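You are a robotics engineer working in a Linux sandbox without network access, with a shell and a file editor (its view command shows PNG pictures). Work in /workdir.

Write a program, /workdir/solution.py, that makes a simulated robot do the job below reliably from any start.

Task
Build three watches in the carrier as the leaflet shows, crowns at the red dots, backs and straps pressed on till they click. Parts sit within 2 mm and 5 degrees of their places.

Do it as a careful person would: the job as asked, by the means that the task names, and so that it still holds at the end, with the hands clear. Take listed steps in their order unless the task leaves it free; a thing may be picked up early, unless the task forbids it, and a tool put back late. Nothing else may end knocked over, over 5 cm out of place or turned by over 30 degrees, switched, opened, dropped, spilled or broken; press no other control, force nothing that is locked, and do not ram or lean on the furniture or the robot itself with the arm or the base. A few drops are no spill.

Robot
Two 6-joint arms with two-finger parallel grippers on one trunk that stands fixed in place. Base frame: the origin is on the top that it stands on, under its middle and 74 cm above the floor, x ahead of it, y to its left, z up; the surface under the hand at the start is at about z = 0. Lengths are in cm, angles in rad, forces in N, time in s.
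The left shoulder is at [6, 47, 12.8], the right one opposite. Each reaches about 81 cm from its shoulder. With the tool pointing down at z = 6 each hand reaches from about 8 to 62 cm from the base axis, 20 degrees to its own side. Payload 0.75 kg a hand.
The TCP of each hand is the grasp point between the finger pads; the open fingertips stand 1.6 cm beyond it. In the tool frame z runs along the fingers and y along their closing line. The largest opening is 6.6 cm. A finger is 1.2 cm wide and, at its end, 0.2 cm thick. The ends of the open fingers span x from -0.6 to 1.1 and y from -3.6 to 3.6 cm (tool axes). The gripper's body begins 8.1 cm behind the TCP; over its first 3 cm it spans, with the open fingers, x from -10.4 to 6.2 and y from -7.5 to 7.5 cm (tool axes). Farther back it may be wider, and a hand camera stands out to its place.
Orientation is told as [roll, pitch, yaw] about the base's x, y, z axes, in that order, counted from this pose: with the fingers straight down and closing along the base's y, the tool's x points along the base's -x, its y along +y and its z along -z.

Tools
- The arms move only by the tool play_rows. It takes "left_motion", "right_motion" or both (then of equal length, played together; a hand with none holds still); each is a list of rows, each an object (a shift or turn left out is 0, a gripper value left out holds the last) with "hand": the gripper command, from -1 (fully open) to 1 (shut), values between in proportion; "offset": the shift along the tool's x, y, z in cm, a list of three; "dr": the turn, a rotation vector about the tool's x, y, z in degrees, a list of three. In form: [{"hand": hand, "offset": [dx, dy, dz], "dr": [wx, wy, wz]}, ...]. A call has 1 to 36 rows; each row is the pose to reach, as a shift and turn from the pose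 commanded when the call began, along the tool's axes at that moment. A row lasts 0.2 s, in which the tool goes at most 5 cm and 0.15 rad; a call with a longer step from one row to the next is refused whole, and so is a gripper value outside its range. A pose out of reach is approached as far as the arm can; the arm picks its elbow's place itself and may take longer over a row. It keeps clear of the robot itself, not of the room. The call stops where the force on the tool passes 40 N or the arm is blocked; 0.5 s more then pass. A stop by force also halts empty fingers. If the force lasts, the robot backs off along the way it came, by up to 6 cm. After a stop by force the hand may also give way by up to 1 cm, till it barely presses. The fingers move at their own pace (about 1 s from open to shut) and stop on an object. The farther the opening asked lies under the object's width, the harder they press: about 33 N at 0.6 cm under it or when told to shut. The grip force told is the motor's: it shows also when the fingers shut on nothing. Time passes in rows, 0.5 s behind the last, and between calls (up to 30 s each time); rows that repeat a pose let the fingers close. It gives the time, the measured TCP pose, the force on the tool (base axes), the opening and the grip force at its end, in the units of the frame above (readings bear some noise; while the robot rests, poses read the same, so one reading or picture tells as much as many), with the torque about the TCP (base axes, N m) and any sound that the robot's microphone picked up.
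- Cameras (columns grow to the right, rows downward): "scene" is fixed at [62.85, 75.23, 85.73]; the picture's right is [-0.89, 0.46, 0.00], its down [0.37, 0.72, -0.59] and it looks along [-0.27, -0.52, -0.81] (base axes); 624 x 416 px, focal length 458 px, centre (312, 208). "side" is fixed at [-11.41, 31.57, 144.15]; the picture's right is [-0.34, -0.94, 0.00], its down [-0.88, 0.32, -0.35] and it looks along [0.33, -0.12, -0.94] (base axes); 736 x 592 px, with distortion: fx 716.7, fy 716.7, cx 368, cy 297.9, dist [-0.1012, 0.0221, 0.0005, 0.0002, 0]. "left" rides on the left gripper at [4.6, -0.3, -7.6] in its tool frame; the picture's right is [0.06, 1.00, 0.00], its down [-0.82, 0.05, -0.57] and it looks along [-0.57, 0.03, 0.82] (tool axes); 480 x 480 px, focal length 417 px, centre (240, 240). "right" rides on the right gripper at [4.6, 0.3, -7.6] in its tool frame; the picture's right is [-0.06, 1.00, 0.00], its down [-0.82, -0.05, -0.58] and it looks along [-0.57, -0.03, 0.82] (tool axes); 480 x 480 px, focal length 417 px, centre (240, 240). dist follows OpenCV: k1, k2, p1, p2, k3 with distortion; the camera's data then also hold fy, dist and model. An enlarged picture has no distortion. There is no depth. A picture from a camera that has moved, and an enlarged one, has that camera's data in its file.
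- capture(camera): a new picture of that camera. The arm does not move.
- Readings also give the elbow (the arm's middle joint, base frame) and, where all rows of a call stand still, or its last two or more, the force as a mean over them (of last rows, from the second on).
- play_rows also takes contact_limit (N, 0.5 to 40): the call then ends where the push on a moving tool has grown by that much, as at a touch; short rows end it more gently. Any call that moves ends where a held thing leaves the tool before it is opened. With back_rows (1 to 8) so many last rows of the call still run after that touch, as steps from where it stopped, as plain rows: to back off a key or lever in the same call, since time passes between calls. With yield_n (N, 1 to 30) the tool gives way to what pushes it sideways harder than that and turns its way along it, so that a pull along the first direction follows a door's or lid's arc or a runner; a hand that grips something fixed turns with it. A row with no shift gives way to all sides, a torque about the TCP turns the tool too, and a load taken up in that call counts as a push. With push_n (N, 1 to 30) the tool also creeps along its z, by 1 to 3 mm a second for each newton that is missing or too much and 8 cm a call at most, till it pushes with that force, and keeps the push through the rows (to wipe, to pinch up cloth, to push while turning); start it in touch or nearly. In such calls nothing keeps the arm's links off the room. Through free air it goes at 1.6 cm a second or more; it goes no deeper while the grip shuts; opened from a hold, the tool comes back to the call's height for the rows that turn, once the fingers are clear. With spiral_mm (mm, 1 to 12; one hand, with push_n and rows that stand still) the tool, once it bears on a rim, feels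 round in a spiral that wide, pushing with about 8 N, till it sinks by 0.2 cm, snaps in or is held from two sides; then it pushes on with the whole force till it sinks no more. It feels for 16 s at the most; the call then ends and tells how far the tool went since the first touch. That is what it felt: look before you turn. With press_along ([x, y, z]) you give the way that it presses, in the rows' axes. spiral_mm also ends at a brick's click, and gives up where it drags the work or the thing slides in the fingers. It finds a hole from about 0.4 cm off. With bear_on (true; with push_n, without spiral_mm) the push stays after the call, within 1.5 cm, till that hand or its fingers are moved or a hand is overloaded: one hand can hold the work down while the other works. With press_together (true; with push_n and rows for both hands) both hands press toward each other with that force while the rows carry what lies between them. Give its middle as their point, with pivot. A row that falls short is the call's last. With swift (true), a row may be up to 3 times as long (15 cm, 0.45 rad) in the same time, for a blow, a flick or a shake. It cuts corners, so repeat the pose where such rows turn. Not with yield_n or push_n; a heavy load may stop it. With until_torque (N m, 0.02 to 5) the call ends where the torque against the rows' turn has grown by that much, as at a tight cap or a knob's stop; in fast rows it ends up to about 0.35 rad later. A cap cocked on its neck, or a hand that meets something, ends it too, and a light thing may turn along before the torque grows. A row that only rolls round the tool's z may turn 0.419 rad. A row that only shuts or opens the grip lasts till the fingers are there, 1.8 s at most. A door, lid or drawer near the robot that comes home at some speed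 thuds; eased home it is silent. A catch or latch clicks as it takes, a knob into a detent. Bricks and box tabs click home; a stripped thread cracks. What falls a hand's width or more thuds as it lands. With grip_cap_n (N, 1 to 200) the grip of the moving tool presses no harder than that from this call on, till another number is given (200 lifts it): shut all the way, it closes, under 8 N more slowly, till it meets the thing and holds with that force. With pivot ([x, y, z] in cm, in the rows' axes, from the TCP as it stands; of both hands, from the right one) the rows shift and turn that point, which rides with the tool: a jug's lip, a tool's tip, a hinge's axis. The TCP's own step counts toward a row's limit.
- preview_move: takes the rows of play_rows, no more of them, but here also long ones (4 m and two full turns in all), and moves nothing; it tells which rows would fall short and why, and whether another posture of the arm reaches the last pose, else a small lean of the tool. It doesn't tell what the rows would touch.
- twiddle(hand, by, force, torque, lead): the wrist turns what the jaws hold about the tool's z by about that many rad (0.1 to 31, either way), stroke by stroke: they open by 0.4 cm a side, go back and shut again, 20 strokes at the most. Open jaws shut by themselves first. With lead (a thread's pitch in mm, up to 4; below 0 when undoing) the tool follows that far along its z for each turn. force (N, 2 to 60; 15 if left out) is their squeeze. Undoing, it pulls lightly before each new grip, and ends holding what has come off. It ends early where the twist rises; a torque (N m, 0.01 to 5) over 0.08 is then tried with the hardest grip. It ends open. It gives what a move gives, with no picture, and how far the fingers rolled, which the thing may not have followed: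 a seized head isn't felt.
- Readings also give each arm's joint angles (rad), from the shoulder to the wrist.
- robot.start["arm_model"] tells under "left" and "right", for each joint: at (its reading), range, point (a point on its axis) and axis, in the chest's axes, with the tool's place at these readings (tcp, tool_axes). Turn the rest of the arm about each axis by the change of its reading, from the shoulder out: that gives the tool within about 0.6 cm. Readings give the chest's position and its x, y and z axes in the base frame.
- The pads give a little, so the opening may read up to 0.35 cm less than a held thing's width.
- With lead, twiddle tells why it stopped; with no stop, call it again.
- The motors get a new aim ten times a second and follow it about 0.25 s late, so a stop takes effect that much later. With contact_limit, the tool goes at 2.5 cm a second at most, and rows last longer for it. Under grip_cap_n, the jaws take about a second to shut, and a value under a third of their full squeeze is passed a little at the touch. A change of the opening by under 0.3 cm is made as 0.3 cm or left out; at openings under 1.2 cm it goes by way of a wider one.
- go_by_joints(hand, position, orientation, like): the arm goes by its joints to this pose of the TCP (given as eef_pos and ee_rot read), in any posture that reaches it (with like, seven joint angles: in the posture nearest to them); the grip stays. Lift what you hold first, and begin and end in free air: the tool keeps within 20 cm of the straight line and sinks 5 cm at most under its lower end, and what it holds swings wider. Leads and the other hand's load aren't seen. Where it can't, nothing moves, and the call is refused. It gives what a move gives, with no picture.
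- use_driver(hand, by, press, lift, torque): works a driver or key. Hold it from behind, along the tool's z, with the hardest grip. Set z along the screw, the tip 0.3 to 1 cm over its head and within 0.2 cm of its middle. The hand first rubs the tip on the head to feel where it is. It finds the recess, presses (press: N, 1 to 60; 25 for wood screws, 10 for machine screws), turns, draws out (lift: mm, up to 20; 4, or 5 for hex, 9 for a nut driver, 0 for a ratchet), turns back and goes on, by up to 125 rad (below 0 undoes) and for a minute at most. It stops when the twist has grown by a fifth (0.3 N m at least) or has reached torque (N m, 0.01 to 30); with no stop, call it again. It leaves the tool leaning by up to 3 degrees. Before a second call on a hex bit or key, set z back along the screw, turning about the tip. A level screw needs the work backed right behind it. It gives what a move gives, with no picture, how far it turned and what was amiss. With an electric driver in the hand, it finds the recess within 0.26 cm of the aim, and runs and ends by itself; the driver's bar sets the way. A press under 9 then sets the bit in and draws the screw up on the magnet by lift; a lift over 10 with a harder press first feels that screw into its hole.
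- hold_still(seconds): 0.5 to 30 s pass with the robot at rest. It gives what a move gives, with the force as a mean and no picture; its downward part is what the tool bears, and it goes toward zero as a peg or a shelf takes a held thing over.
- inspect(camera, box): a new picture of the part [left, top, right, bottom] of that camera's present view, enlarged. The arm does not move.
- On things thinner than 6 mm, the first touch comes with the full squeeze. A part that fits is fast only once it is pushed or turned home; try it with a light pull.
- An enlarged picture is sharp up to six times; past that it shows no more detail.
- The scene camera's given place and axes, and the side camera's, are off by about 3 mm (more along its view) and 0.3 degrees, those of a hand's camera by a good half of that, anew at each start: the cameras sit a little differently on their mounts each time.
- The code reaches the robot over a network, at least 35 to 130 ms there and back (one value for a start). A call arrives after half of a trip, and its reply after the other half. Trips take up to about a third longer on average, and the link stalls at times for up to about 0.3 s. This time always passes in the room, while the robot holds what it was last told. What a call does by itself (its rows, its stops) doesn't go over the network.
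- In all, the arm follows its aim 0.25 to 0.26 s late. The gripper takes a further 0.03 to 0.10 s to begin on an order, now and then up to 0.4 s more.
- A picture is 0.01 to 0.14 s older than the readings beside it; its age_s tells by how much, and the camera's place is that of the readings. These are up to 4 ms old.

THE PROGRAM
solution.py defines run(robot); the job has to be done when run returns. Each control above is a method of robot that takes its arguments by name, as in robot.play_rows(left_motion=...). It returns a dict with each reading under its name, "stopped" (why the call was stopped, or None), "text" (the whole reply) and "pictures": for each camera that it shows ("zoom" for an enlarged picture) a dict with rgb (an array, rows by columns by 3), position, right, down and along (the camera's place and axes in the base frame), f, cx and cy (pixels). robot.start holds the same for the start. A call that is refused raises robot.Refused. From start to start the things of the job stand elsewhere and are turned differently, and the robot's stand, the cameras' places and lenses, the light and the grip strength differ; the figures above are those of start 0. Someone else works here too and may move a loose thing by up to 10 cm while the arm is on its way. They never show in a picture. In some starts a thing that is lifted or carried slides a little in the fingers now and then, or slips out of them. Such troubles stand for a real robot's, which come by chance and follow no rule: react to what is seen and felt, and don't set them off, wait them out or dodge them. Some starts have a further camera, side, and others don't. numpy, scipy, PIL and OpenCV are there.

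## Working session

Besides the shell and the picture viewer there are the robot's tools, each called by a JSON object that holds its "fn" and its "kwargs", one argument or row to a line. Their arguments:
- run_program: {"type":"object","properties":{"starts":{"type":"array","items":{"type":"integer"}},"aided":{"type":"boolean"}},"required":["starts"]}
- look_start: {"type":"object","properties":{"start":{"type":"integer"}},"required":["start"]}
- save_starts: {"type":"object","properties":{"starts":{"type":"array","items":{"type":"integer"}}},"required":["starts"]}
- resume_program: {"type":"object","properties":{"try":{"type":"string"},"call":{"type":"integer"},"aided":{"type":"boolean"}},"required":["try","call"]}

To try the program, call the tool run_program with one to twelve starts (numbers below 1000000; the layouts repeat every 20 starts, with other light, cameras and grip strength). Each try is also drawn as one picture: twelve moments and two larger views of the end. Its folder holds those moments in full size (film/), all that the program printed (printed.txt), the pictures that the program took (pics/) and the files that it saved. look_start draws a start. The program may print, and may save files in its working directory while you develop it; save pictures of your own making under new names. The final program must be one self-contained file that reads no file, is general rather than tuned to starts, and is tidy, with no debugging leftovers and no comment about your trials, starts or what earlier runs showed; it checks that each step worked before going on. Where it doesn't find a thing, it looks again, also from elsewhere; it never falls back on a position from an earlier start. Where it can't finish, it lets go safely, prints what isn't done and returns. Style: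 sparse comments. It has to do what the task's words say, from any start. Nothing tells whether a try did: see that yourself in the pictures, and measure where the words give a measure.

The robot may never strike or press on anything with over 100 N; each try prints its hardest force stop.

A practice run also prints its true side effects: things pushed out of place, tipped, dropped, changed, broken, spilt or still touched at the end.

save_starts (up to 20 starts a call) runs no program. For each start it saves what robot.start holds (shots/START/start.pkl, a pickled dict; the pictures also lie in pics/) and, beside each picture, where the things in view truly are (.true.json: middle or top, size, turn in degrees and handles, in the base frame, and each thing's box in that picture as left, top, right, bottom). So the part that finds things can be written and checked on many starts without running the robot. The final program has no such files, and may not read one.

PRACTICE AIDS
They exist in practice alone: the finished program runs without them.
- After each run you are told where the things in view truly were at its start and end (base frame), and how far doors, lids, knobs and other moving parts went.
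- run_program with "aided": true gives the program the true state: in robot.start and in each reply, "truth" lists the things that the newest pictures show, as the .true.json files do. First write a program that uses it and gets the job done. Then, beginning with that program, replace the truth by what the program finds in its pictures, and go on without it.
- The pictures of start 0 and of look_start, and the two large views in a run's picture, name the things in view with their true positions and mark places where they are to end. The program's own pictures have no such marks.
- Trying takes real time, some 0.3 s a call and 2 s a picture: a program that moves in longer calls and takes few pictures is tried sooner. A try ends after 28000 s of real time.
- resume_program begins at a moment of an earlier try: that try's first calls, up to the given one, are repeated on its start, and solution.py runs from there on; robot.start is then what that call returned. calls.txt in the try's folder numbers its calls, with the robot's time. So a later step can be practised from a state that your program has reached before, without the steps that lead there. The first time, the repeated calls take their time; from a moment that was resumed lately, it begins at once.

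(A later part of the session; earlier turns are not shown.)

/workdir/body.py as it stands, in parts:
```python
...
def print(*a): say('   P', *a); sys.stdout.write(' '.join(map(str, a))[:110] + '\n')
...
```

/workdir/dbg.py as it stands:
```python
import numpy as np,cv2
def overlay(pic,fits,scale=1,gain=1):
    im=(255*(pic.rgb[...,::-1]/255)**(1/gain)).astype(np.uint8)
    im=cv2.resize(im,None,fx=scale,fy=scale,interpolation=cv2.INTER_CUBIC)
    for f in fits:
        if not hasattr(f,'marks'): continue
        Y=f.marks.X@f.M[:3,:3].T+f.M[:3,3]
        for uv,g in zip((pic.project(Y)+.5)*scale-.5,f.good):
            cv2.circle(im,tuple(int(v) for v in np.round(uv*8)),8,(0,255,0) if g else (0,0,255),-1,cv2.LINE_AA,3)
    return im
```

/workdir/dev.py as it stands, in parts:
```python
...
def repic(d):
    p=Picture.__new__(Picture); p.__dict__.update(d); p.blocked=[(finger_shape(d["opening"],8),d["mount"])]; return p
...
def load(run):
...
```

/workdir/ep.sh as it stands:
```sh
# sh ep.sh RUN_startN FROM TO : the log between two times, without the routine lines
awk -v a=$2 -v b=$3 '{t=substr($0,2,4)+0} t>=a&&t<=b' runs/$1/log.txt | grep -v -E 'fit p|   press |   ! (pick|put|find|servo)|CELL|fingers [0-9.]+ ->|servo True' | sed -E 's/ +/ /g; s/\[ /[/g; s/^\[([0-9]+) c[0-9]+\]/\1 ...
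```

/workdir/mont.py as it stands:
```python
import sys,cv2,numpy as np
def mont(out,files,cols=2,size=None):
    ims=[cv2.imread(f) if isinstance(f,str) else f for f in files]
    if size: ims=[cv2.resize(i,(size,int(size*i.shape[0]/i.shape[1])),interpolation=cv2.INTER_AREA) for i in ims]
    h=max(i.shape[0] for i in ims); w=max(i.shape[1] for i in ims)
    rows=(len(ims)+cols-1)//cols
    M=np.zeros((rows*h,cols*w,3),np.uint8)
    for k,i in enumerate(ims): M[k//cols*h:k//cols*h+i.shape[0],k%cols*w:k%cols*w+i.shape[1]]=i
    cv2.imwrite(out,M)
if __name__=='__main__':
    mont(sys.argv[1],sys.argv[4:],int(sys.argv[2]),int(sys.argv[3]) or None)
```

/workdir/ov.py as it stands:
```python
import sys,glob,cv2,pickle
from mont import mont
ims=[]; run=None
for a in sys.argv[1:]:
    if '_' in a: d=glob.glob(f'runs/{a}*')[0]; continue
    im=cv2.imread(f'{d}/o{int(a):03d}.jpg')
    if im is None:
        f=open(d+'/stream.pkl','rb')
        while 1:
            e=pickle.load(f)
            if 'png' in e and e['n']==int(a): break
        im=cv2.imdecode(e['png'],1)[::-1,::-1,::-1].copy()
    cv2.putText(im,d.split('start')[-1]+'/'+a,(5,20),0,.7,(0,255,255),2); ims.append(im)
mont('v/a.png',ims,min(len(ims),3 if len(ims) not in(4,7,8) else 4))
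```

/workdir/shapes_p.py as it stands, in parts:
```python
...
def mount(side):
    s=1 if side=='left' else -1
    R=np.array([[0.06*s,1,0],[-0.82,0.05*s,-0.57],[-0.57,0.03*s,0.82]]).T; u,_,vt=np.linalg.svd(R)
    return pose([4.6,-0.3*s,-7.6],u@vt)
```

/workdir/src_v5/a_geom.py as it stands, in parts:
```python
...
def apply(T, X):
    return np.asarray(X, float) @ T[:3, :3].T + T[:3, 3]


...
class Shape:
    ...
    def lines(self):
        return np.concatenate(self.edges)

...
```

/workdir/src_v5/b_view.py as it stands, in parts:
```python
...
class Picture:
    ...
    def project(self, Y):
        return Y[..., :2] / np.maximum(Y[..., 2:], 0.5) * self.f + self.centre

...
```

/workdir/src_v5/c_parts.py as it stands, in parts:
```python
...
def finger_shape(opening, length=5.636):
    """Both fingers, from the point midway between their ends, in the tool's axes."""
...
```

View /workdir/v/a.png

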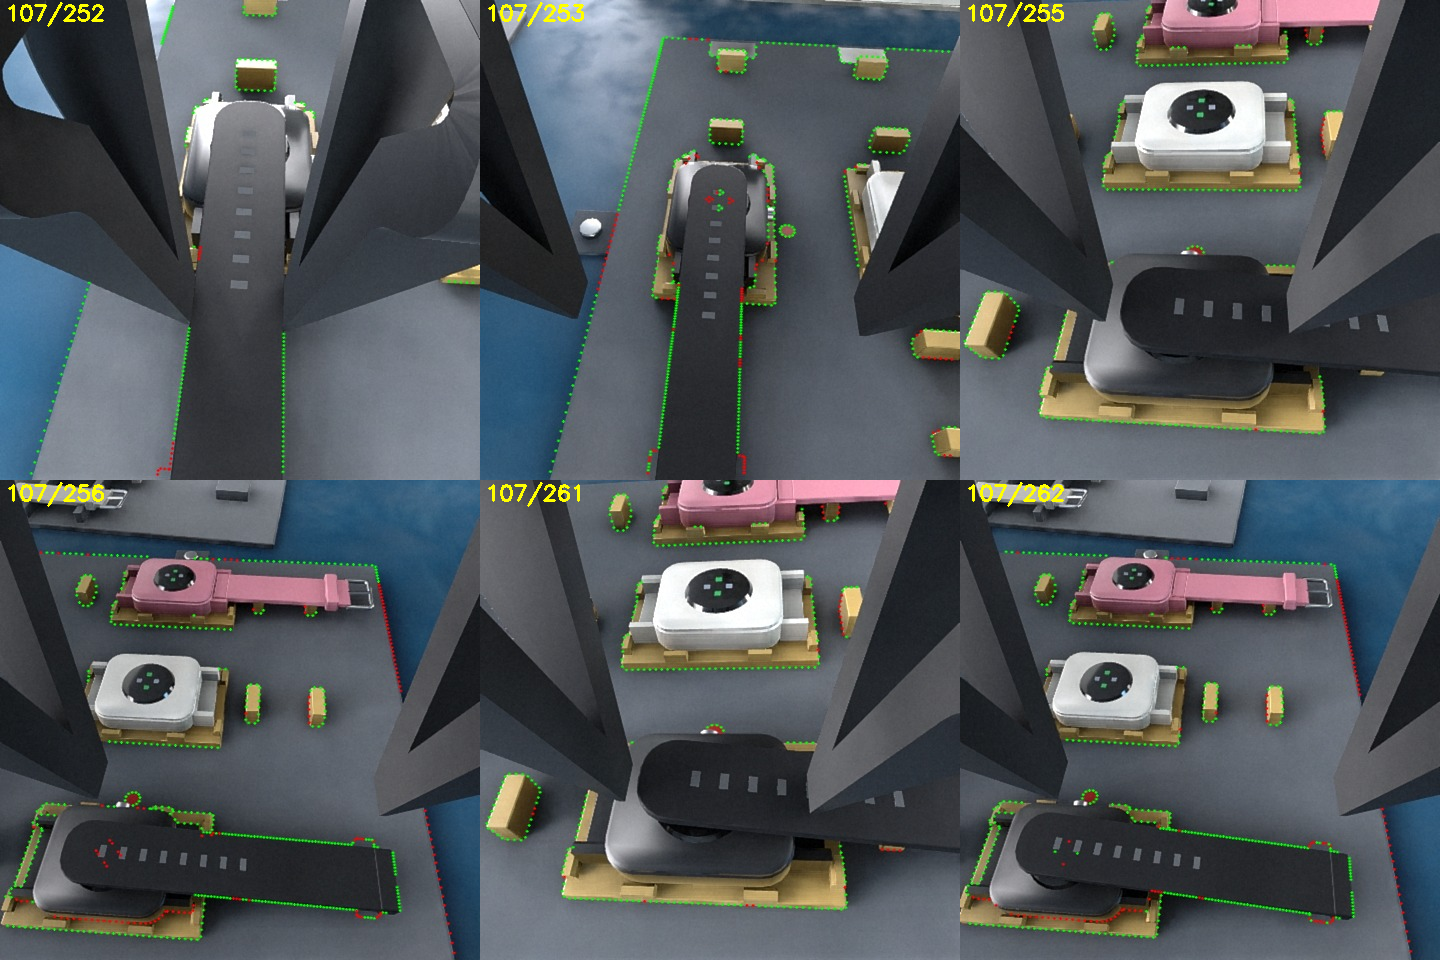

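```bash
cd /workdir && awk '{t=substr($0,2,4)+0} t>=890&&t<=978' runs/050_start107/log.txt | grep -v -E "fit p.*carrier" | cut -c1-150 | head -50; grep -n "FOUND b" runs/050_start107/log.txt | head
```

```text
[ 900 c623]   servo True p230 [ 0.01  0.03 -0.01] [-0.4  0.1 -0. ] r 53
[ 903 c625]    press [-4.5, -11.7, 4.2] [24.68  2.57  2.8  88.45]
[ 905 c626]    press [-1.5, -3.8, 8.1] [24.67  2.57  2.78 88.45]
[ 906 c627]    press [1.2, 4.7, 16.8] [24.67  2.58  2.75 88.45]
[ 908 c628]    press [0.0, -1.3, 18.0] [24.63  2.57  2.74 88.51]
[ 910 c629]    press [1.8, 6.6, 25.4] [24.65  2.59  2.71 88.62]
[ 911 c630]    EVENT  ['heard: snap']
[ 911 c630]    press [1.1, 2.4, 28.3] [24.65  2.6   2.7  88.61]
[ 912 c631]    press [1.6, 4.5, -0.7] [24.67  2.58  2.74 88.62]
[ 916 c634]     fit p231 watch share 0.76 n 55 err 0.43 moved [ 0.02 -0.02 -0.  ] [ 0.  -0.   0.2]
[ 916 c634]     fit p231 buckle share 0.98 n 128 err 0.26 moved [ 0.    0.05 -0.03] [ 0.8 -0.1 -0.2]
[ 916 c634]  ALONG p231 buckle pink [ 0.    0.05 -0.03] [ 0.8 -0.1 -0.2] case [ 0.01  0.03 -0.  ] [ 0.  -0.  -0.8] True
[ 916 c634]  pressed buckle strap of the pink watch True
[ 916 c634] INSTALL buckle strap of the pink watch True real 1062 MB 173
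[ 935 c642] FOUND buckle strap of the black watch [ 36.5  -32.76   1.05 -96.04] p235
[ 940 c644]     fit p236 buckle share 0.86 n 142 err 0.53 moved [-0.25  0.38  0.11] [ 0.9 -0.   0.6]
[ 942 c645]    fingers 3.20 -> 3.23 0.0 [ 33.37 -32.29   4.41  -6.31]
[ 945 c648]     fit p237 buckle share 0.87 n 135 err 0.52 moved [-0.04  0.02 -0.03] [ 0.1 -0.   0.1]
[ 945 c648]   servo True p237 [0.01 0.04 0.04] [ 0.4 -0.2 -0.6] r 31
[ 947 c650]     fit p238 buckle share 0.81 n 135 err 0.54 moved [-0.02  0.19  0.02] [0.1 0.  0.1]
[ 948 c652]     fit p239 buckle share 0.88 n 144 err 0.57 moved [-0.   -0.16 -0.01] [-0.2 -0.  -0.1]
[ 950 c654]     fit p240 buckle share 0.84 n 127 err 0.51 moved [-0. -0. -0.] [-0.2 -0.  -0. ]
[ 950 c654]   servo True p240 [ 0.07  0.08 -0.02] [ 0.4 -0.5 -0.1] r 32
[ 952 c655]    fingers 0.00 -> 2.14 8.8 [ 33.87 -32.08   1.32  -5.61]
[ 953 c656]  picked buckle strap of the black watch right heading 90 lean 0 opening 2.14 8.8 [ 0.07  0.   -0.02] [-0.   0.5 -0. ]
[ 958 c658]     fit p241 buckle share 0.86 n 95 err 0.32 moved [-0.01  0.   -0.07] [-0.5  0.   0. ]
[ 961 c661]     fit p242 buckle share 0.87 n 95 err 0.33 moved [ 0.    0.   -0.01] [-0.4  0.  -0. ]
[ 961 c661]   servo True p242 [0.06 0.03 0.09] [-0.3  0.7  0.1] r 55
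[ 963 c663]     fit p243 buckle share 0.82 n 90 err 0.30 moved [ 0.    0.04 -0.06] [ 0.5  0.  -0.2]
[ 963 c663]   servo True p243 [0.24 0.07 0.07] [-0.  -0.2 -0.2] r 55
[ 965 c664]    fingers 2.94 -> 2.94 0.0 [18.87  6.49  1.64 -0.47]
[ 968 c667]     fit p244 watch share 0.00 n 0 err 9.00 moved [0. 0. 0.] [ 0. -0.  0.]
[ 968 c667]     fit p244 watch share 0.00 n 0 err 9.00 moved [0. 0. 0.] [ 0. -0.  0.]
[ 968 c667]     fit p244 buckle share 0.67 n 106 err 0.39 moved [-0.11  0.01 -0.08] [0.1 0.1 0.6]
[ 968 c667]  seen p244 buckle [11.88 -0.66 -0.87] [1.4 0.1 0.4] away
[ 968 c667]     fit p244 buckle share 0.63 n 99 err 0.35 moved [-0.02  0.01 -0.  ] [0.  0.  0.2]
[ 968 c667]  put [ 4.  -3.3]
119:[ 196 c110] FOUND board of the pink watch [ 39.86  51.53   1.39 -90.43] p41
146:[ 233 c134] FOUND board of the black watch [ 39.6   43.76   1.38 -90.19] p49
173:[ 267 c159] FOUND board of the white watch [ 39.52  36.16   1.34 -90.38] p57
408:[ 582 c390] FOUND back of the pink watch [ 22.19 -19.38   1.44 -95.81] p155
461:[ 650 c445] FOUND back of the black watch [ 21.56 -26.79   1.06 -95.65] p173
543:[ 758 c517] FOUND back of the white watch [ 22.84 -11.84   1.49 -95.83] p193
615:[ 859 c592] FOUND buckle strap of the pink watch [ 39.07 -19.04   0.99 -95.87] p219
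661:[ 935 c642] FOUND buckle strap of the black watch [ 36.5  -32.76   1.05 -96.04] p235
1137:[1423 c998] FOUND buckle strap of the white watch [ 39.91  -9.82   1.12 -95.83] p347
1893:[2329 c1597] FOUND buckle strap of the black watch [ 38.28 -27.74   0.66 -94.83] p533
```

```bash
cd /workdir && python ov.py 050_start107 232 233 234 235 236 237 218 219
```

```text
[ WARN:0@0.006] global loadsave.cpp:275 findDecoder imread_('runs/050_start107/o232.jpg'): can't open/read file: check file path/integrity
[ WARN:0@0.044] global loadsave.cpp:275 findDecoder imread_('runs/050_start107/o233.jpg'): can't open/read file: check file path/integrity
[ WARN:0@0.060] global loadsave.cpp:275 findDecoder imread_('runs/050_start107/o234.jpg'): can't open/read file: check file path/integrity
[ WARN:0@0.076] global loadsave.cpp:275 findDecoder imread_('runs/050_start107/o235.jpg'): can't open/read file: check file path/integrity
[ WARN:0@0.094] global loadsave.cpp:275 findDecoder imread_('runs/050_start107/o219.jpg'): can't open/read file: check file path/integrity
```

View /workdir/v/a.png

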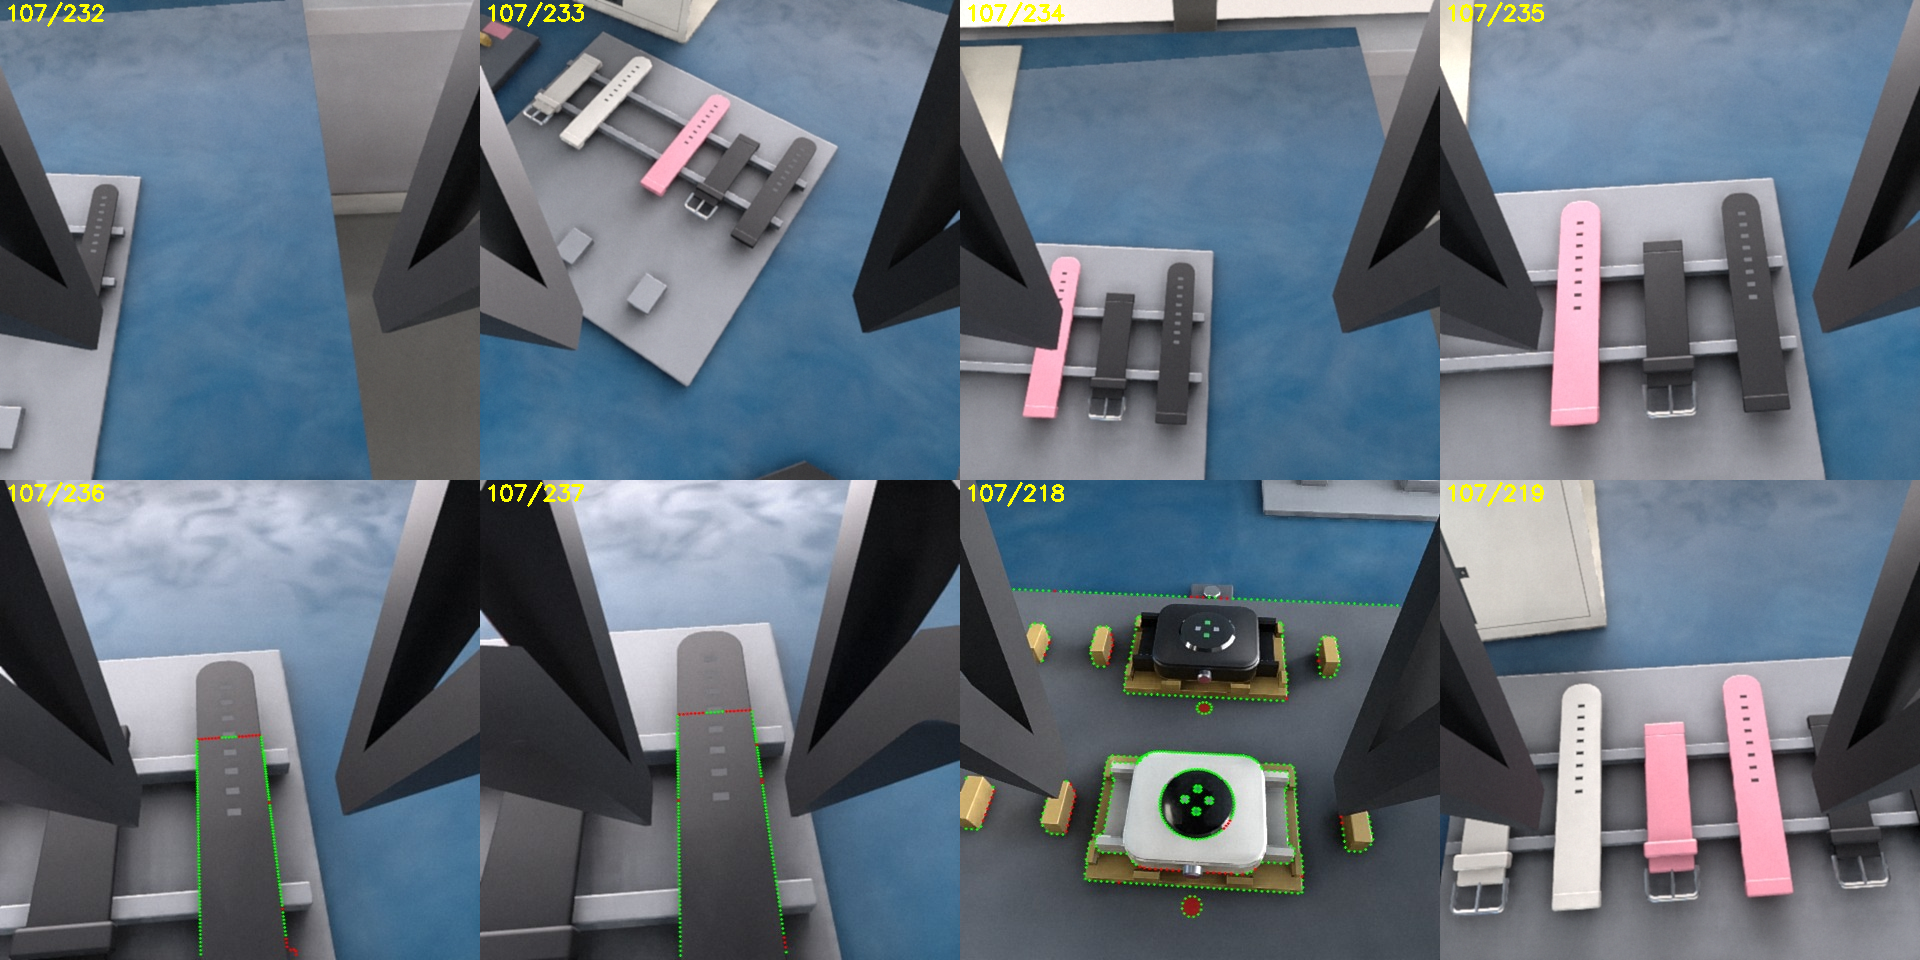

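```bash
cd /workdir && cat td.py truth.py; python - <<'E'
import json,glob
f=sorted(glob.glob('/workdir/shots/7/pics/*.true.json')); print(f)
print(json.dumps(json.load(open(f[0])))[:700])
E
ls runs/050_start107 | grep -v '^o'; ls runs | wc -l; du -sh runs; df -h . | tail -1
```

```text
from dev import *
import dev
from truth import truth
NAMES={'case':'watch case','board':'main board','cell':'watch cell','back':'back cover','buckle':'buckle','holed':'holed'}
GZ={'nest':('plate',1.4),'case':('mat',0),'board':('tray',1.3),'cell':('tray',1.3),'back':('tray',1.3),'buckle':('tray',1),'holed':('tray',1)}
kinds=sys.argv[1].split(','); ns=[int(a) for a in sys.argv[2:]] or SURV
for kind in kinds:
  rows=[]; ims=[]; t0=time.time(); npic=0
  for n in ns:
    tr=[t for t in truth(n-20) if NAMES.get(kind,'zzz') in t['name']]
    if kind=='nest':
        x,y,a=pickle.load(open('carriers.pkl','rb'))[n-20]; tr=[dict(name=t,centre=apply(flat(x,y,1.4,rad(a)),[k,-1,0]),yaw=a) for k,t in zip(LANES,TINTS)]
    if kind in('back','buckle','holed'):
        w,b=[[t for t in tr if c in t['name']][0] for c in('white','black')]
        tr=[w,b,dict(name='pink',centre=(np.array(w['centre'])+b['centre'])/2,yaw=w['yaw'])]
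    got=set()
    for v,(s,p) in enumerate(survey(n)):
        if (s=='left')!=(kind in('case','board','cell')) and kind!='nest': continue
        npic+=1
        def dbg(kind,tint,acc,f,like,pic):
            T=pic.eye@f.M@pose(bounds(kind).mean(0)); ok=False; 
            for k,t in enumerate(tr):
                dy=wrap((yaw_of(T)-rad(t['yaw'])))
                if norm(T[:2,3]-t['centre'][:2])<(4.5 if kind=='case' else 3.7) and abs(dy)<.25 and (tint is None or tint in t['name']): ok=True; 
                else: continue
                if acc: got.add(k)
            if kind!='case' and T[0,3]>pickle.load(open('carriers.pkl','rb'))[n-20][0]+21: return
            c=pic.project(apply(f.M,bounds(kind).mean(0))); R=int(norm(np.ptp(bounds(kind),axis=0))*.7*pic.f/f.M[2,3])
            im=overlay(pic,[f])
            im=cv2.resize(cv2.getRectSubPix(im,(2*R,2*R),tuple(map(float,c)))[::-1,::-1],(150,150),interpolation=cv2.INTER_CUBIC)
            col=(0,255,0) if ok else (0,0,255)
            cv2.putText(im,f'm{like.match:.2f} s{f.share:.2f} {f.count} v{like.shown:.1f}',(2,12),0,.4,col,1); cv2.putText(im,f'{tint} {n}:{v} {getattr(dbg,"note","")}',(2,145),0,.4,col,1); dbg.note=''
            rows.append((ok,acc,like.match,like.shown,im))
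        dev.DEBUG=dbg
        detect(p,kind,*GZ[kind],heading=None if kind=='case' else -np.pi/2)
    print(n,len(got),'/',len(tr),end='; ')
  miss=[r for r in rows if r[0] and not r[1] and r[3]>.85]; false=[r for r in rows if not r[0] and r[1]]
  print(kind,'s/pic %.1f'%((time.time()-t0)/npic),'hit',sum(r[0] and r[1] for r in rows),'miss',len(miss),'false',len(false), 'match',np.round(np.percentile([r[2] for r in rows if r[0] and r[1]],[0,10,50]),2))
  mont(f'v/{kind}.png',[r[-1] for r in (miss[:5 if len(false)>5 else 10-len(false)]+false)[:10]] or [np.zeros((5,5,3),np.uint8)],10)
import json,glob
def truth(i):
    d={}
    for f in glob.glob(f'shots/{i}/pics/*.true.json'):
        for t in json.load(open(f))['things']:
            d[(t['name'],tuple(t.get('centre',t.get('top'))))]=t
    return sorted(d.values(),key=lambda t:t['name'])
if __name__=='__main__':
    import pickle
    for i in range(20):
        s=pickle.load(open(f'shots/{i}/start.pkl','rb'))
        print(i,s['left_eef_pos'],s['right_eef_pos'],s['chest position'],s['pictures']['scene']['position'],s['pictures']['side']['position'])
        o=[]
        for t in truth(i):
            n=''.join(w[0] for w in t['name'].split())
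            if n in('bwc','wwc','pwc','fmb','swc','pbc','pbs','phs') or 'carr' in t['name']:
                o.append(f"{n}{t['centre'][0]:.0f},{t['centre'][1]:.0f}/{t['yaw']:.0f}")
        print('   ',' '.join(o))
    print({t['name']:(t['size'],t['foot_top_z']) for i in range(20) for t in truth(i)})
['/workdir/shots/7/pics/000_left.true.json', '/workdir/shots/7/pics/000_right.true.json', '/workdir/shots/7/pics/000_scene.true.json', '/workdir/shots/7/pics/000_side.true.json']
{"time_s": 0.0, "things": [{"name": "black watch case", "centre": [9.7, 30.1, 0.5], "size": [4.2, 6.3, 1.0], "yaw": -82.0, "tilt": 0, "foot_top_z": [0.0, 1.1]}, {"name": "framed main board", "centre": [39.5, 51.6, 1.5], "size": [3.2, 3.9, 0.4], "yaw": -90.0, "tilt": 0, "foot_top_z": [1.3, 1.7], "box": [314, 150, 357, 192]}, {"name": "silver watch cell", "centre": [31.9, 51.6, 1.5], "size": [2.1, 2.5, 0.4], "yaw": -90.0, "tilt": 0, "foot_top_z": [1.3, 1.7], "box": [338, 66, 372, 101]}, {"name": "white watch case", "centre": [19.8, 38.5, 0.5], "size": [4.2, 6.3, 1.0], "yaw": -42.0, "tilt": 0, "foot_top_z": [0.0, 1.1]}, {"name": "framed main board", "centre": [39.5, 44.1, 1.5], "size": [3.2, 3.
calls.txt
film
film.png
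log.txt
pics
printed.txt
solution.py
state.pkl
stream.pkl
102
11G	runs
/dev/vda        252G   14G   69G  17% /
```

```bash
cd /workdir && W=150 sh ep.sh 050_start103 0 2000 | grep -v -E "pair p|strays p|put seat|seen p.*True|heard: snap|pressed.*True|ALONG" | head -80
```

```text
19 carrier [35.85 -9.6 1.52 -87.38] ['case pink', 'case of the black watch', 'case of the white watch']
57 FOUND case pink [16.19 24.45 0.07 -60.31] p7
71 picked case pink left heading -0 lean 12 opening 4.54 9.0 [0.01 0. 0. ] [-0. 0.2 -0. ]
85 seen p14 case [-12.01 -8.6 -0.54] [0.3 -0.2 0.2] away
85 put [-4. -8.6]
106 picked case pink right heading -0 lean 0 opening 4.54 9.2 [0.08 -0. 0.05] [-0. -0.3 0. ]
123 INSTALL case pink True real 162 MB 174
132 FOUND case black [39.8 39.95 -0.05 14.61] p23
144 picked case black left heading -0 lean 12 opening 4.54 8.5 [-0.11 -0. 0.08] [-0. 0. -0.]
161 INSTALL case black True real 199 MB 174
174 FOUND case white [16.93 -6.18 0.15 161. ] p31
190 picked case white right heading -0 lean 0 opening 4.54 8.6 [-0.06 -0. -0.11] [-0. -0.1 0. ]
215 INSTALL case white True real 258 MB 174
234 FOUND board pink [48.18 24.44 1.63 -82.54] p43
249 P the fingers missed the board pink
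250 TRUTH board framed [48.3, 24.3, 1.5] y-84.0 t0; framed [48.9, 16.9, 1.5] y-84.0 t0; framed [49.6, 9.5, 1.5] y-84.0 t0 trail [[48.0, 24.0]]
268 EXAMINED p49 board [48.39 24.57 1.55 -81.71] t1
268 FOUND board pink [48.39 24.57 1.34 -81.71] p49
285 P the board pink is not where it was seen
287 TRUTH board framed [48.3, 24.3, 1.5] y-84.0 t0; framed [48.9, 16.9, 1.5] y-84.0 t0; framed [49.6, 9.5, 1.5] y-84.0 t0 trail [[48.0, 24.0]]
302 EXAMINED p56 board [49.13 16.89 1.69 -81.83] t5
302 FOUND board pink [49.13 16.91 1.48 -81.83] p56
327 P the fingers missed the board pink
328 TRUTH board framed [48.3, 24.3, 1.5] y-84.0 t0; framed [49.0, 16.9, 1.5] y-85.0 t0; framed [49.6, 9.5, 1.5] y-84.0 t0 trail [[49.0, 17.0]]
344 EXAMINED p62 board [48.44 24.57 1.5 -82.21] t1
344 FOUND board pink [48.44 24.57 1.29 -82.21] p62
364 P the board pink is not where it was seen
366 TRUTH board framed [48.3, 24.3, 1.5] y-84.0 t0; framed [49.0, 16.9, 1.5] y-85.0 t0; framed [49.6, 9.5, 1.5] y-84.0 t0 trail [[48.0, 24.0]]
384 EXAMINED p69 board [48.88 16.84 1.46 -82.9 ] t3
384 FOUND board pink [48.88 16.83 1.25 -82.9 ] p69
401 servo False p74 [-0.03 0.04 0.37] [-0.3 -0.5 -0.1] r 53
405 picked board pink left heading -90 lean 6 opening 2.54 8.3 [0.03 -0. -0.03] [0. -0.4 0. ]
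419 seen p78 board [-11.92 -9.42 -0.67] [-0.8 0.2 -0. ] away
419 put [-4. -9.6]
442 picked board pink right heading 90 lean 0 opening 2.54 8.5 [0.04 0. -0.06] [-0. 0. -0.]
457 INSTALL board pink True real 533 MB 175
465 FOUND board black [48.27 24.66 1.34 -81.6 ] p86
480 picked board black left heading 90 lean 12 opening 2.54 9.2 [0.01 -0. 0.04] [0. 0. 0.]
496 INSTALL board black True real 575 MB 175
506 FOUND board white [49.92 9.77 1.5 -81.7 ] p95
528 P the fingers missed the board white
530 TRUTH board framed [35.0, -2.0, 1.9] y-90.0 t0; framed [34.9, -18.0, 1.9] y-89.0 t0; framed [49.6, 9.4, 1.5] y-84.0 t0 trail [[50.0, 9.0]]
543 EXAMINED p102 board [49.96 9.53 1.7 -82.59] t2
543 FOUND board white [49.96 9.53 1.49 -82.59] p102
558 P the board white is not where it was seen
560 TRUTH board framed [35.0, -2.0, 1.9] y-90.0 t0; framed [34.9, -18.0, 1.9] y-89.0 t0; framed [49.7, 8.2, 2.1] y95.0 t93 trail [[50.0, 9.0]]
574 EXAMINED p108 board under [50.14 6.39 0.54 -82.51] t4
574 FOUND board white [50.14 6.37 0.33 -82.51] p108
600 servo False p113 [0.09 -0.07 0.26] [-0.6 0.1 0. ] r 60
603 picked board white left heading 180 lean 12 opening 3.86 8.5 [-0.06 -0. -0.11] [-0. -0.6 0. ]
616 seen p117 board [-3.94 -6.44 -0.62] [0.4 -0.1 0.6] away
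616 put [-4. -6.5]
643 picked board white right heading -90 lean 28 opening 3.16 4.8 [0.04 -0. 0.07] [0. 0.2 0. ]
663 TURNED board white p121
663 TRUTH board framed [35.0, -2.0, 1.9] y-90.0 t0; framed [34.9, -18.0, 1.9] y-89.0 t0; framed [46.8, -5.4, 1.2] y-89.0 t0 trail [[48.0, -6.0]]
675 EXAMINED p124 board [46.9 -5.86 1.21 -83.48] t1
675 FOUND board white [-4.42 11.6 -0.05 1.42] p124
693 picked board white right heading 90 lean 12 opening 2.54 5.1 [0. -0. -0.03] [-0. 0. -0.]
710 INSTALL board white True real 824 MB 175
722 FOUND cell pink [42.47 9.18 1.23 -82.38] p133
738 picked cell pink left heading 90 lean 6 opening 2.05 7.5 [0.06 -0. -0.02] [-0. -0.1 0. ]
750 seen p147 cell [-12.23 -9.3 -0.81] [-1.3 -0.3 -1.5] away
750 put [-4. -10.]
772 picked cell pink right heading 90 lean 0 opening 2.05 6.6 [-0.01 -0. 0.04] [-0. -0. -0.]
786 seen p162 cell [0.06 0.08 0.17] [-1.9 -0.1 -0.4] False
804 nudged cell pink proud 0.04
804 INSTALL cell pink True real 935 MB 175
812 FOUND cell black [41.8 16.71 1.01 -82.54] p169
825 picked cell black left heading 90 lean 12 opening 2.05 6.9 [0.08 -0. 0. ] [-0. -0.5 0. ]
864 seen p193 cell [0.06 -0.09 0.14] [0.5 -3.3 -0.1] False
864 nudged cell black proud 0.03
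864 INSTALL cell black True real 999 MB 175
874 FOUND cell white [40.93 24.21 1.09 -82.53] p194
892 picked cell white left heading 90 lean 6 opening 2.05 6.9 [0.05 -0. 0.09] [0. 0.1 0. ]
897 EVENT stopped in row 17 (left hand): the held thing left the tool; the commanded pose is now the []
897 P the left arm was stopped: stopped in row 17 (left hand): the held thing left the tool; the commanded pose is now the measured one
902 TRUTH cell silver [25.7, -4.6, 1.2] y-89.0 t0; silver [34.6, -1.9, 2.0] y-91.0 t0; silver [34.8, -17.9, 2.1] y-90.0 t1 trail [[27.0, -2.0], [33.0,
919 EXAMINED p203 cell under none
925 EXAMINED p205 cell [26.69 -5.47 1.03 -83.82] t3
925 FOUND cell white [-5.36 -9.2 -0.64 0.72] p205
```

```bash
cd /workdir && awk '{t=substr($0,2,4)+0} (t>=234&&t<=287)||(t>=506&&t<=560)' runs/050_start103/log.txt | grep -v -E "fit p.*carrier|strays|pair" | cut -c1-130; python ov.py 050_start103 44 45 46 50 51 52 97 98 2>/dev/null
```

```text
[ 234 c123] FOUND board of the pink watch [ 48.18  24.44   1.63 -82.54] p43
[ 240 c125]     fit p44 board share 0.92 n 116 err 0.31 moved [-0.09 -0.04 -0.17] [ 0.4  0.6 -0. ]
[ 242 c126]    fingers 2.92 -> 3.0 0.0 [  47.96   24.33    4.79 -172.62]
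[ 244 c128]     fit p45 board share 0.92 n 126 err 0.30 moved [ 0.01  0.06 -0.03] [-0.1  0.1 -0.2]
[ 244 c128]   servo True p45 [-0.01  0.01  0.06] [-0.1 -0.2  0.5] r 48
[ 246 c130]     fit p46 board share 0.84 n 108 err 0.53 moved [ 0.06  0.03 -0.04] [0.3 0.3 0.3]
[ 246 c130]   servo True p46 [-0.08  0.1   0.04] [-0.4  0.2 -0.4] r 47
[ 247 c131]    fingers 0.00 -> 2.86 5.4 [  47.81   24.46    1.48 -172.9 ]
[ 249 c132]    fingers 3.18 -> 3.16 0.0 [  47.86   24.5     1.49 -173.  ]
[ 249 c132]   ! pick the fingers missed the board of the pink watch
[ 249 c132]    P the fingers missed the board of the pink watch
[ 250 c137]   TRUTH board framed [48.3, 24.3, 1.5] y-84.0 t0; framed [48.9, 16.9, 1.5] y-84.0 t0; framed [49.6, 9.5, 1.5] y-84.0 t
[ 268 c144]   EXAMINED p49 board [ 48.39  24.57   1.55 -81.71] t1
[ 268 c144] FOUND board of the pink watch [ 48.39  24.57   1.34 -81.71] p49
[ 275 c146]     fit p50 board share 0.98 n 123 err 0.38 moved [ 0.19 -0.04  0.15] [-0.  -1.  -0.2]
[ 275 c146]     fit p50 board share 0.97 n 122 err 0.36 moved [ 0.19 -0.03  0.13] [-0.3 -0.9 -0.2]
[ 277 c147]    fingers 2.92 -> 2.97 0.1 [47.35 24.34  4.58  8.43]
[ 282 c151]     fit p51 board share 0.98 n 121 err 0.38 moved [-0.03  0.01 -0.07] [ 0.2 -0.2 -0.1]
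[ 282 c151]     fit p51 board share 0.97 n 120 err 0.34 moved [-0.03  0.02 -0.08] [ 0.  -0.1 -0.1]
[ 284 c153]     fit p52 board share 0.98 n 122 err 0.39 moved [ 0.01 -0.01 -0.  ] [ 0.1 -0.1 -0. ]
[ 284 c153]     fit p52 board share 0.97 n 121 err 0.34 moved [ 0.01  0.01 -0.02] [-0.1  0.  -0.1]
[ 284 c153]   servo True p52 [ 0.04 -0.    0.05] [0.1 0.4 0.2] r 47
[ 285 c155]     fit p53 board share 0.26 n 28 err 0.63 moved [-0.1   0.17  0.04] [-0.  -0.1 -1.5]
[ 285 c155]     fit p53 board share 0.40 n 41 err 0.64 moved [0.16 0.16 0.19] [ 0.  -0.   1.1]
[ 285 c155]   ! servo the board of the pink watch is not where it was seen
[ 285 c155]   ! pick the board of the pink watch is not where it was seen
[ 285 c155]    P the board of the pink watch is not where it was seen
[ 287 c160]   TRUTH board framed [48.3, 24.3, 1.5] y-84.0 t0; framed [48.9, 16.9, 1.5] y-84.0 t0; framed [49.6, 9.5, 1.5] y-84.0 t
[ 506 c292] FOUND board of the white watch [ 49.92   9.77   1.5  -81.7 ] p95
[ 516 c294]     fit p96 board share 0.97 n 127 err 0.38 moved [ 0.28 -0.05 -0.02] [ 0.1  0.  -0.7]
[ 518 c295]    fingers 2.92 -> 3.0 0.0 [49.64  9.82  4.79  8.32]
[ 522 c299]     fit p97 board share 0.96 n 125 err 0.45 moved [-0.   -0.03  0.03] [ 0.2  0.  -0.1]
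[ 524 c301]     fit p98 board share 0.97 n 124 err 0.48 moved [-0.03 -0.02 -0.02] [ 0.1 -0.   0. ]
[ 524 c301]   servo True p98 [0.01 0.04 0.  ] [0.1 0.3 0.2] r 57
[ 526 c303]     fit p99 board share 0.73 n 80 err 0.79 moved [0.07 0.07 0.03] [ 0.1  0.3 -0.3]
[ 526 c303]   servo True p99 [-0.06  0.1   0.05] [-0.2  0.   0.1] r 57
[ 527 c304]    fingers 0.00 -> 2.86 5.7 [49.52  9.47  1.64  7.19]
[ 528 c305]    fingers 3.18 -> 3.16 0.2 [49.51  9.47  1.64  7.19]
[ 528 c305]   ! pick the fingers missed the board of the white watch
[ 528 c305]    P the fingers missed the board of the white watch
[ 530 c310]   TRUTH board framed [35.0, -2.0, 1.9] y-90.0 t0; framed [34.9, -18.0, 1.9] y-89.0 t0; framed [49.6, 9.4, 1.5] y-84.0 
[ 543 c316]   EXAMINED p102 board [ 49.96   9.53   1.7  -82.59] t2
[ 543 c316] FOUND board of the white watch [ 49.96   9.53   1.49 -82.59] p102
[ 551 c318]     fit p103 board share 0.98 n 126 err 0.53 moved [ 0.14 -0.12  0.03] [-0.5  1.1  0.4]
[ 551 c318]     fit p103 board share 0.88 n 114 err 0.42 moved [ 0.14 -0.07 -0.03] [-0.8  1.2  0.3]
[ 553 c319]    fingers 2.92 -> 3.05 0.1 [48.68  9.59  4.4   7.32]
[ 556 c322]     fit p104 board share 0.98 n 121 err 0.45 moved [-0.    0.01 -0.02] [-0.1 -0.  -0.1]
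[ 556 c322]     fit p104 board share 0.95 n 118 err 0.47 moved [-0.    0.02 -0.03] [-0.1 -0.  -0.1]
[ 556 c322]   servo True p104 [-0.04 -0.02  0.11] [-0.2 -0.3  0. ] r 57
[ 558 c324]     fit p105 board share 0.25 n 25 err 0.57 moved [-0.11  0.13  0.18] [ 0.  -0.1 -1. ]
[ 558 c324]     fit p105 board share 0.23 n 23 err 0.51 moved [-0.11  0.14  0.17] [ 0.  -0.1 -1. ]
[ 558 c324]   ! servo the board of the white watch is not where it was seen
[ 558 c324]   ! pick the board of the white watch is not where it was seen
[ 558 c324]    P the board of the white watch is not where it was seen
[ 560 c329]   TRUTH board framed [35.0, -2.0, 1.9] y-90.0 t0; framed [34.9, -18.0, 1.9] y-89.0 t0; framed [49.7, 8.2, 2.1] y95.0 t
```

View /workdir/v/a.png

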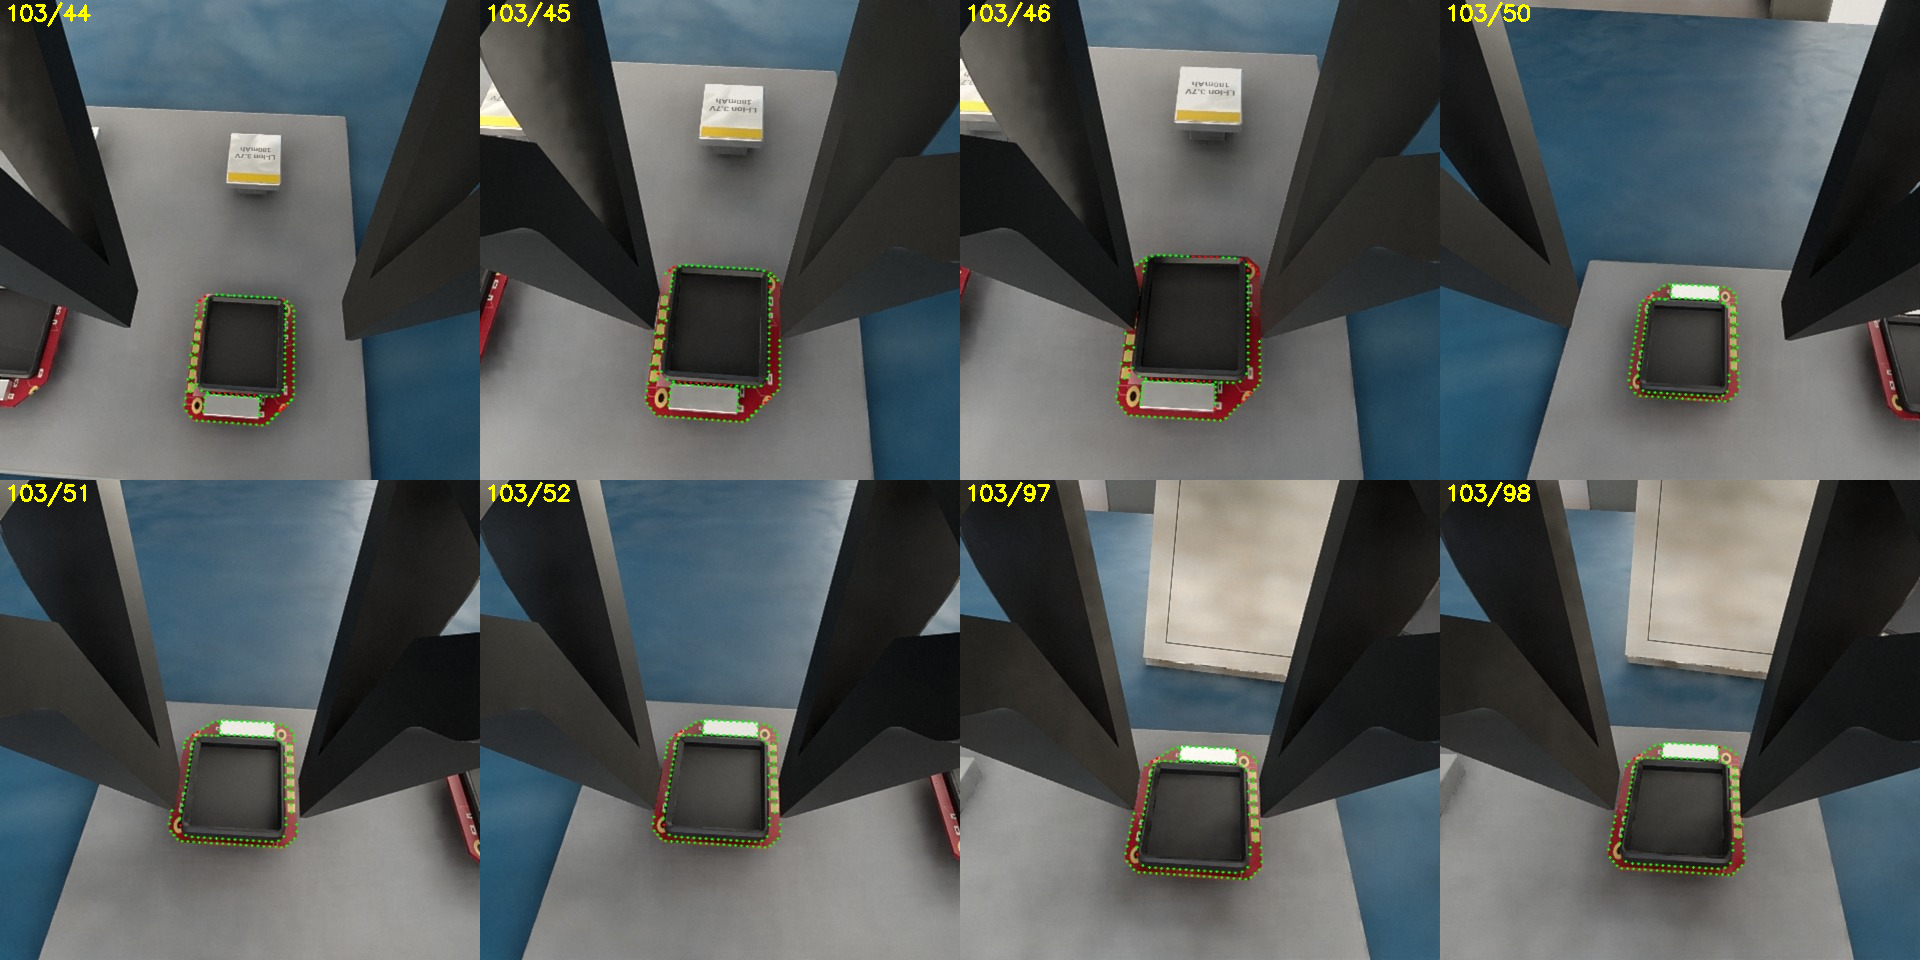

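```bash
cd /workdir && cat > t21.py <<'E'
from dev import *
pics,L=load(sys.argv[1]); ims=[]
for n in map(int,sys.argv[2:]):
    p=repic(pics[n]); S=3
    im=cv2.resize((255*(p.rgb[...,::-1]/255)**0.7).astype(np.uint8),None,fx=S,fy=S,interpolation=cv2.INTER_CUBIC)
    E=finger_shape(p.opening,3).lines()
    for e in E:
        a,b=(p.project(apply(p.mount,e[:2]))+.5)*S-.5
        cv2.line(im,tuple(np.int32(a*8)),tuple(np.int32(b*8)),(0,255,255),1,cv2.LINE_AA,3)
    c=(p.project(p.mount[:3,3])+.5)*S
    im=cv2.getRectSubPix(im,(620,520),tuple(map(float,c)))[::-1,::-1].copy(); cv2.putText(im,str(n),(5,25),0,.8,(255,255,255),2); ims.append(im)
mont('v/a.png',ims,3)
E
python t21.py 050_start103 45 46 53 99 104 105; grep -h "picked board" runs/050*/log.txt | cut -c13-120 | sed -E 's/ of the (\w+) watch//' | head -50
```

```text
 picked board left heading 90 lean 0 opening 2.55 7.8 [-0.07  0.   -0.04] [-0. -0. -0.]
 picked board left heading 90 lean 0 opening 2.55 4.8 [-0.01  0.   -0.01] [ 0.  0. -0.]
 picked board left heading 90 lean 0 opening 2.55 8.0 [ 0.08 -0.   -0.04] [-0. -0.  0.]
 picked board left heading 90 lean 6 opening 2.56 4.9 [-0.15  0.   -0.  ] [0.  0.1 0. ]
 picked board right heading 90 lean 0 opening 2.54 8.2 [-0.12  0.    0.01] [-0.  -0.1 -0. 
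 picked board left heading 90 lean 12 opening 2.56 6.6 [ 0.13 -0.   -0.  ] [0.  0.2 0. ]
 picked board left heading 90 lean 6 opening 2.54 9.0 [-0.09 -0.    0.01] [ 0.  -0.3 -0. 
 picked board right heading 90 lean 0 opening 2.56 5.0 [-0.09 -0.    0.02] [ 0.  -0.3 -0.
 picked board left heading 90 lean 0 opening 2.56 6.7 [0.08 0.   0.06] [-0.   0.2  0. ]
 picked board right heading 90 lean 0 opening 2.56 6.3 [ 0.02 -0.   -0.05] [-0.  -0.2  0. 
 picked board left heading 90 lean 0 opening 2.56 6.6 [-0.1   0.   -0.06] [-0.  -0.1  0. 
 picked board left heading -90 lean 6 opening 2.54 8.3 [ 0.03 -0.   -0.03] [ 0.  -0.4  0. 
 picked board right heading 90 lean 0 opening 2.54 8.5 [ 0.04  0.   -0.06] [-0.  0. -0.]
 picked board left heading 90 lean 12 opening 2.54 9.2 [ 0.01 -0.    0.04] [0. 0. 0.]
 picked board left heading 180 lean 12 opening 3.86 8.5 [-0.06 -0.   -0.11] [-0.  -0.6  0
 picked board right heading -90 lean 28 opening 3.16 4.8 [ 0.04 -0.    0.07] [0.  0.2 0. 
 picked board right heading 90 lean 12 opening 2.54 5.1 [ 0.   -0.   -0.03] [-0.  0. -0.]
 picked board left heading 90 lean 0 opening 2.55 8.6 [-0.06 -0.   -0.04] [ 0.   0.2 -0. ]
 picked board right heading 90 lean 0 opening 2.55 9.6 [-0.05 -0.   -0.06] [-0.  -0.1  0. 
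 picked board left heading 90 lean 0 opening 2.55 8.8 [-0.03  0.   -0.06] [-0.  -0.1 -0. 
 picked board left heading 90 lean 6 opening 2.55 8.9 [ 0.01  0.   -0.02] [ 0.  -0.1  0. 
 picked board left heading 90 lean 0 opening 2.55 7.4 [ 0.03  0.   -0.02] [ 0.  -0.2  0. ]
 picked board right heading 90 lean 0 opening 2.55 6.7 [-0.03 -0.    0.08] [-0.  -0.1 -0. 
 picked board left heading 90 lean 0 opening 2.55 6.5 [ 0.01  0.   -0.  ] [ 0.  -0.1 -0. 
 picked board left heading 90 lean 0 opening 2.55 6.8 [ 0.02 -0.   -0.01] [ 0.  0. -0.]
 picked board left heading 90 lean 0 opening 2.55 7.0 [-0.1   0.   -0.06] [-0.  -0.1  0. ]
 picked board right heading 90 lean 6 opening 2.55 7.1 [0.02 0.   0.02] [-0.  0. -0.]
 picked board left heading 90 lean 0 opening 2.55 6.7 [-0.   -0.   -0.08] [-0. -0.  0.]
 picked board left heading 90 lean 6 opening 2.55 6.9 [-0.03  0.    0.07] [-0.  -0.1  0. 
 picked board left heading 90 lean 0 opening 2.54 6.6 [-0.03 -0.    0.07] [ 0.  -0.2 -0. ]
 picked board left heading 90 lean 0 opening 2.54 6.6 [-0.05 -0.   -0.02] [ 0.  -0.1  0. 
 picked board left heading 90 lean 0 opening 2.54 7.1 [ 0.02 -0.   -0.1 ] [ 0.   0.1 -0. 
 picked board left heading 90 lean 0 opening 2.54 9.5 [0.   0.   0.03] [ 0.  0. -0.]
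 picked board right heading 90 lean 0 opening 2.54 9.5 [0.04 0.   0.01] [ 0.  -0.2 -0. ]
 picked board left heading 90 lean 0 opening 2.54 8.2 [0.02 0.   0.01] [ 0.   0.1 -0. ]
 picked board left heading 90 lean 6 opening 2.56 5.4 [-0.05 -0.    0.03] [-0.   0.1 -0. 
 picked board right heading 90 lean 0 opening 2.54 8.4 [ 0.1 -0.   0. ] [-0.  -0.1  0. ]
 picked board left heading 90 lean 6 opening 2.56 6.1 [-0.06 -0.    0.04] [ 0.  -0.1  0. ]
 picked board right heading 90 lean 0 opening 2.56 4.8 [-0.   -0.    0.08] [ 0.  -0.3 -0. 
 picked board left heading 90 lean 0 opening 2.56 5.1 [-0.1  -0.   -0.09] [-0.  0. -0.]
 picked board left heading 90 lean 6 opening 2.55 8.0 [-0.15  0.   -0.  ] [-0.  -0.2 -0. 
```

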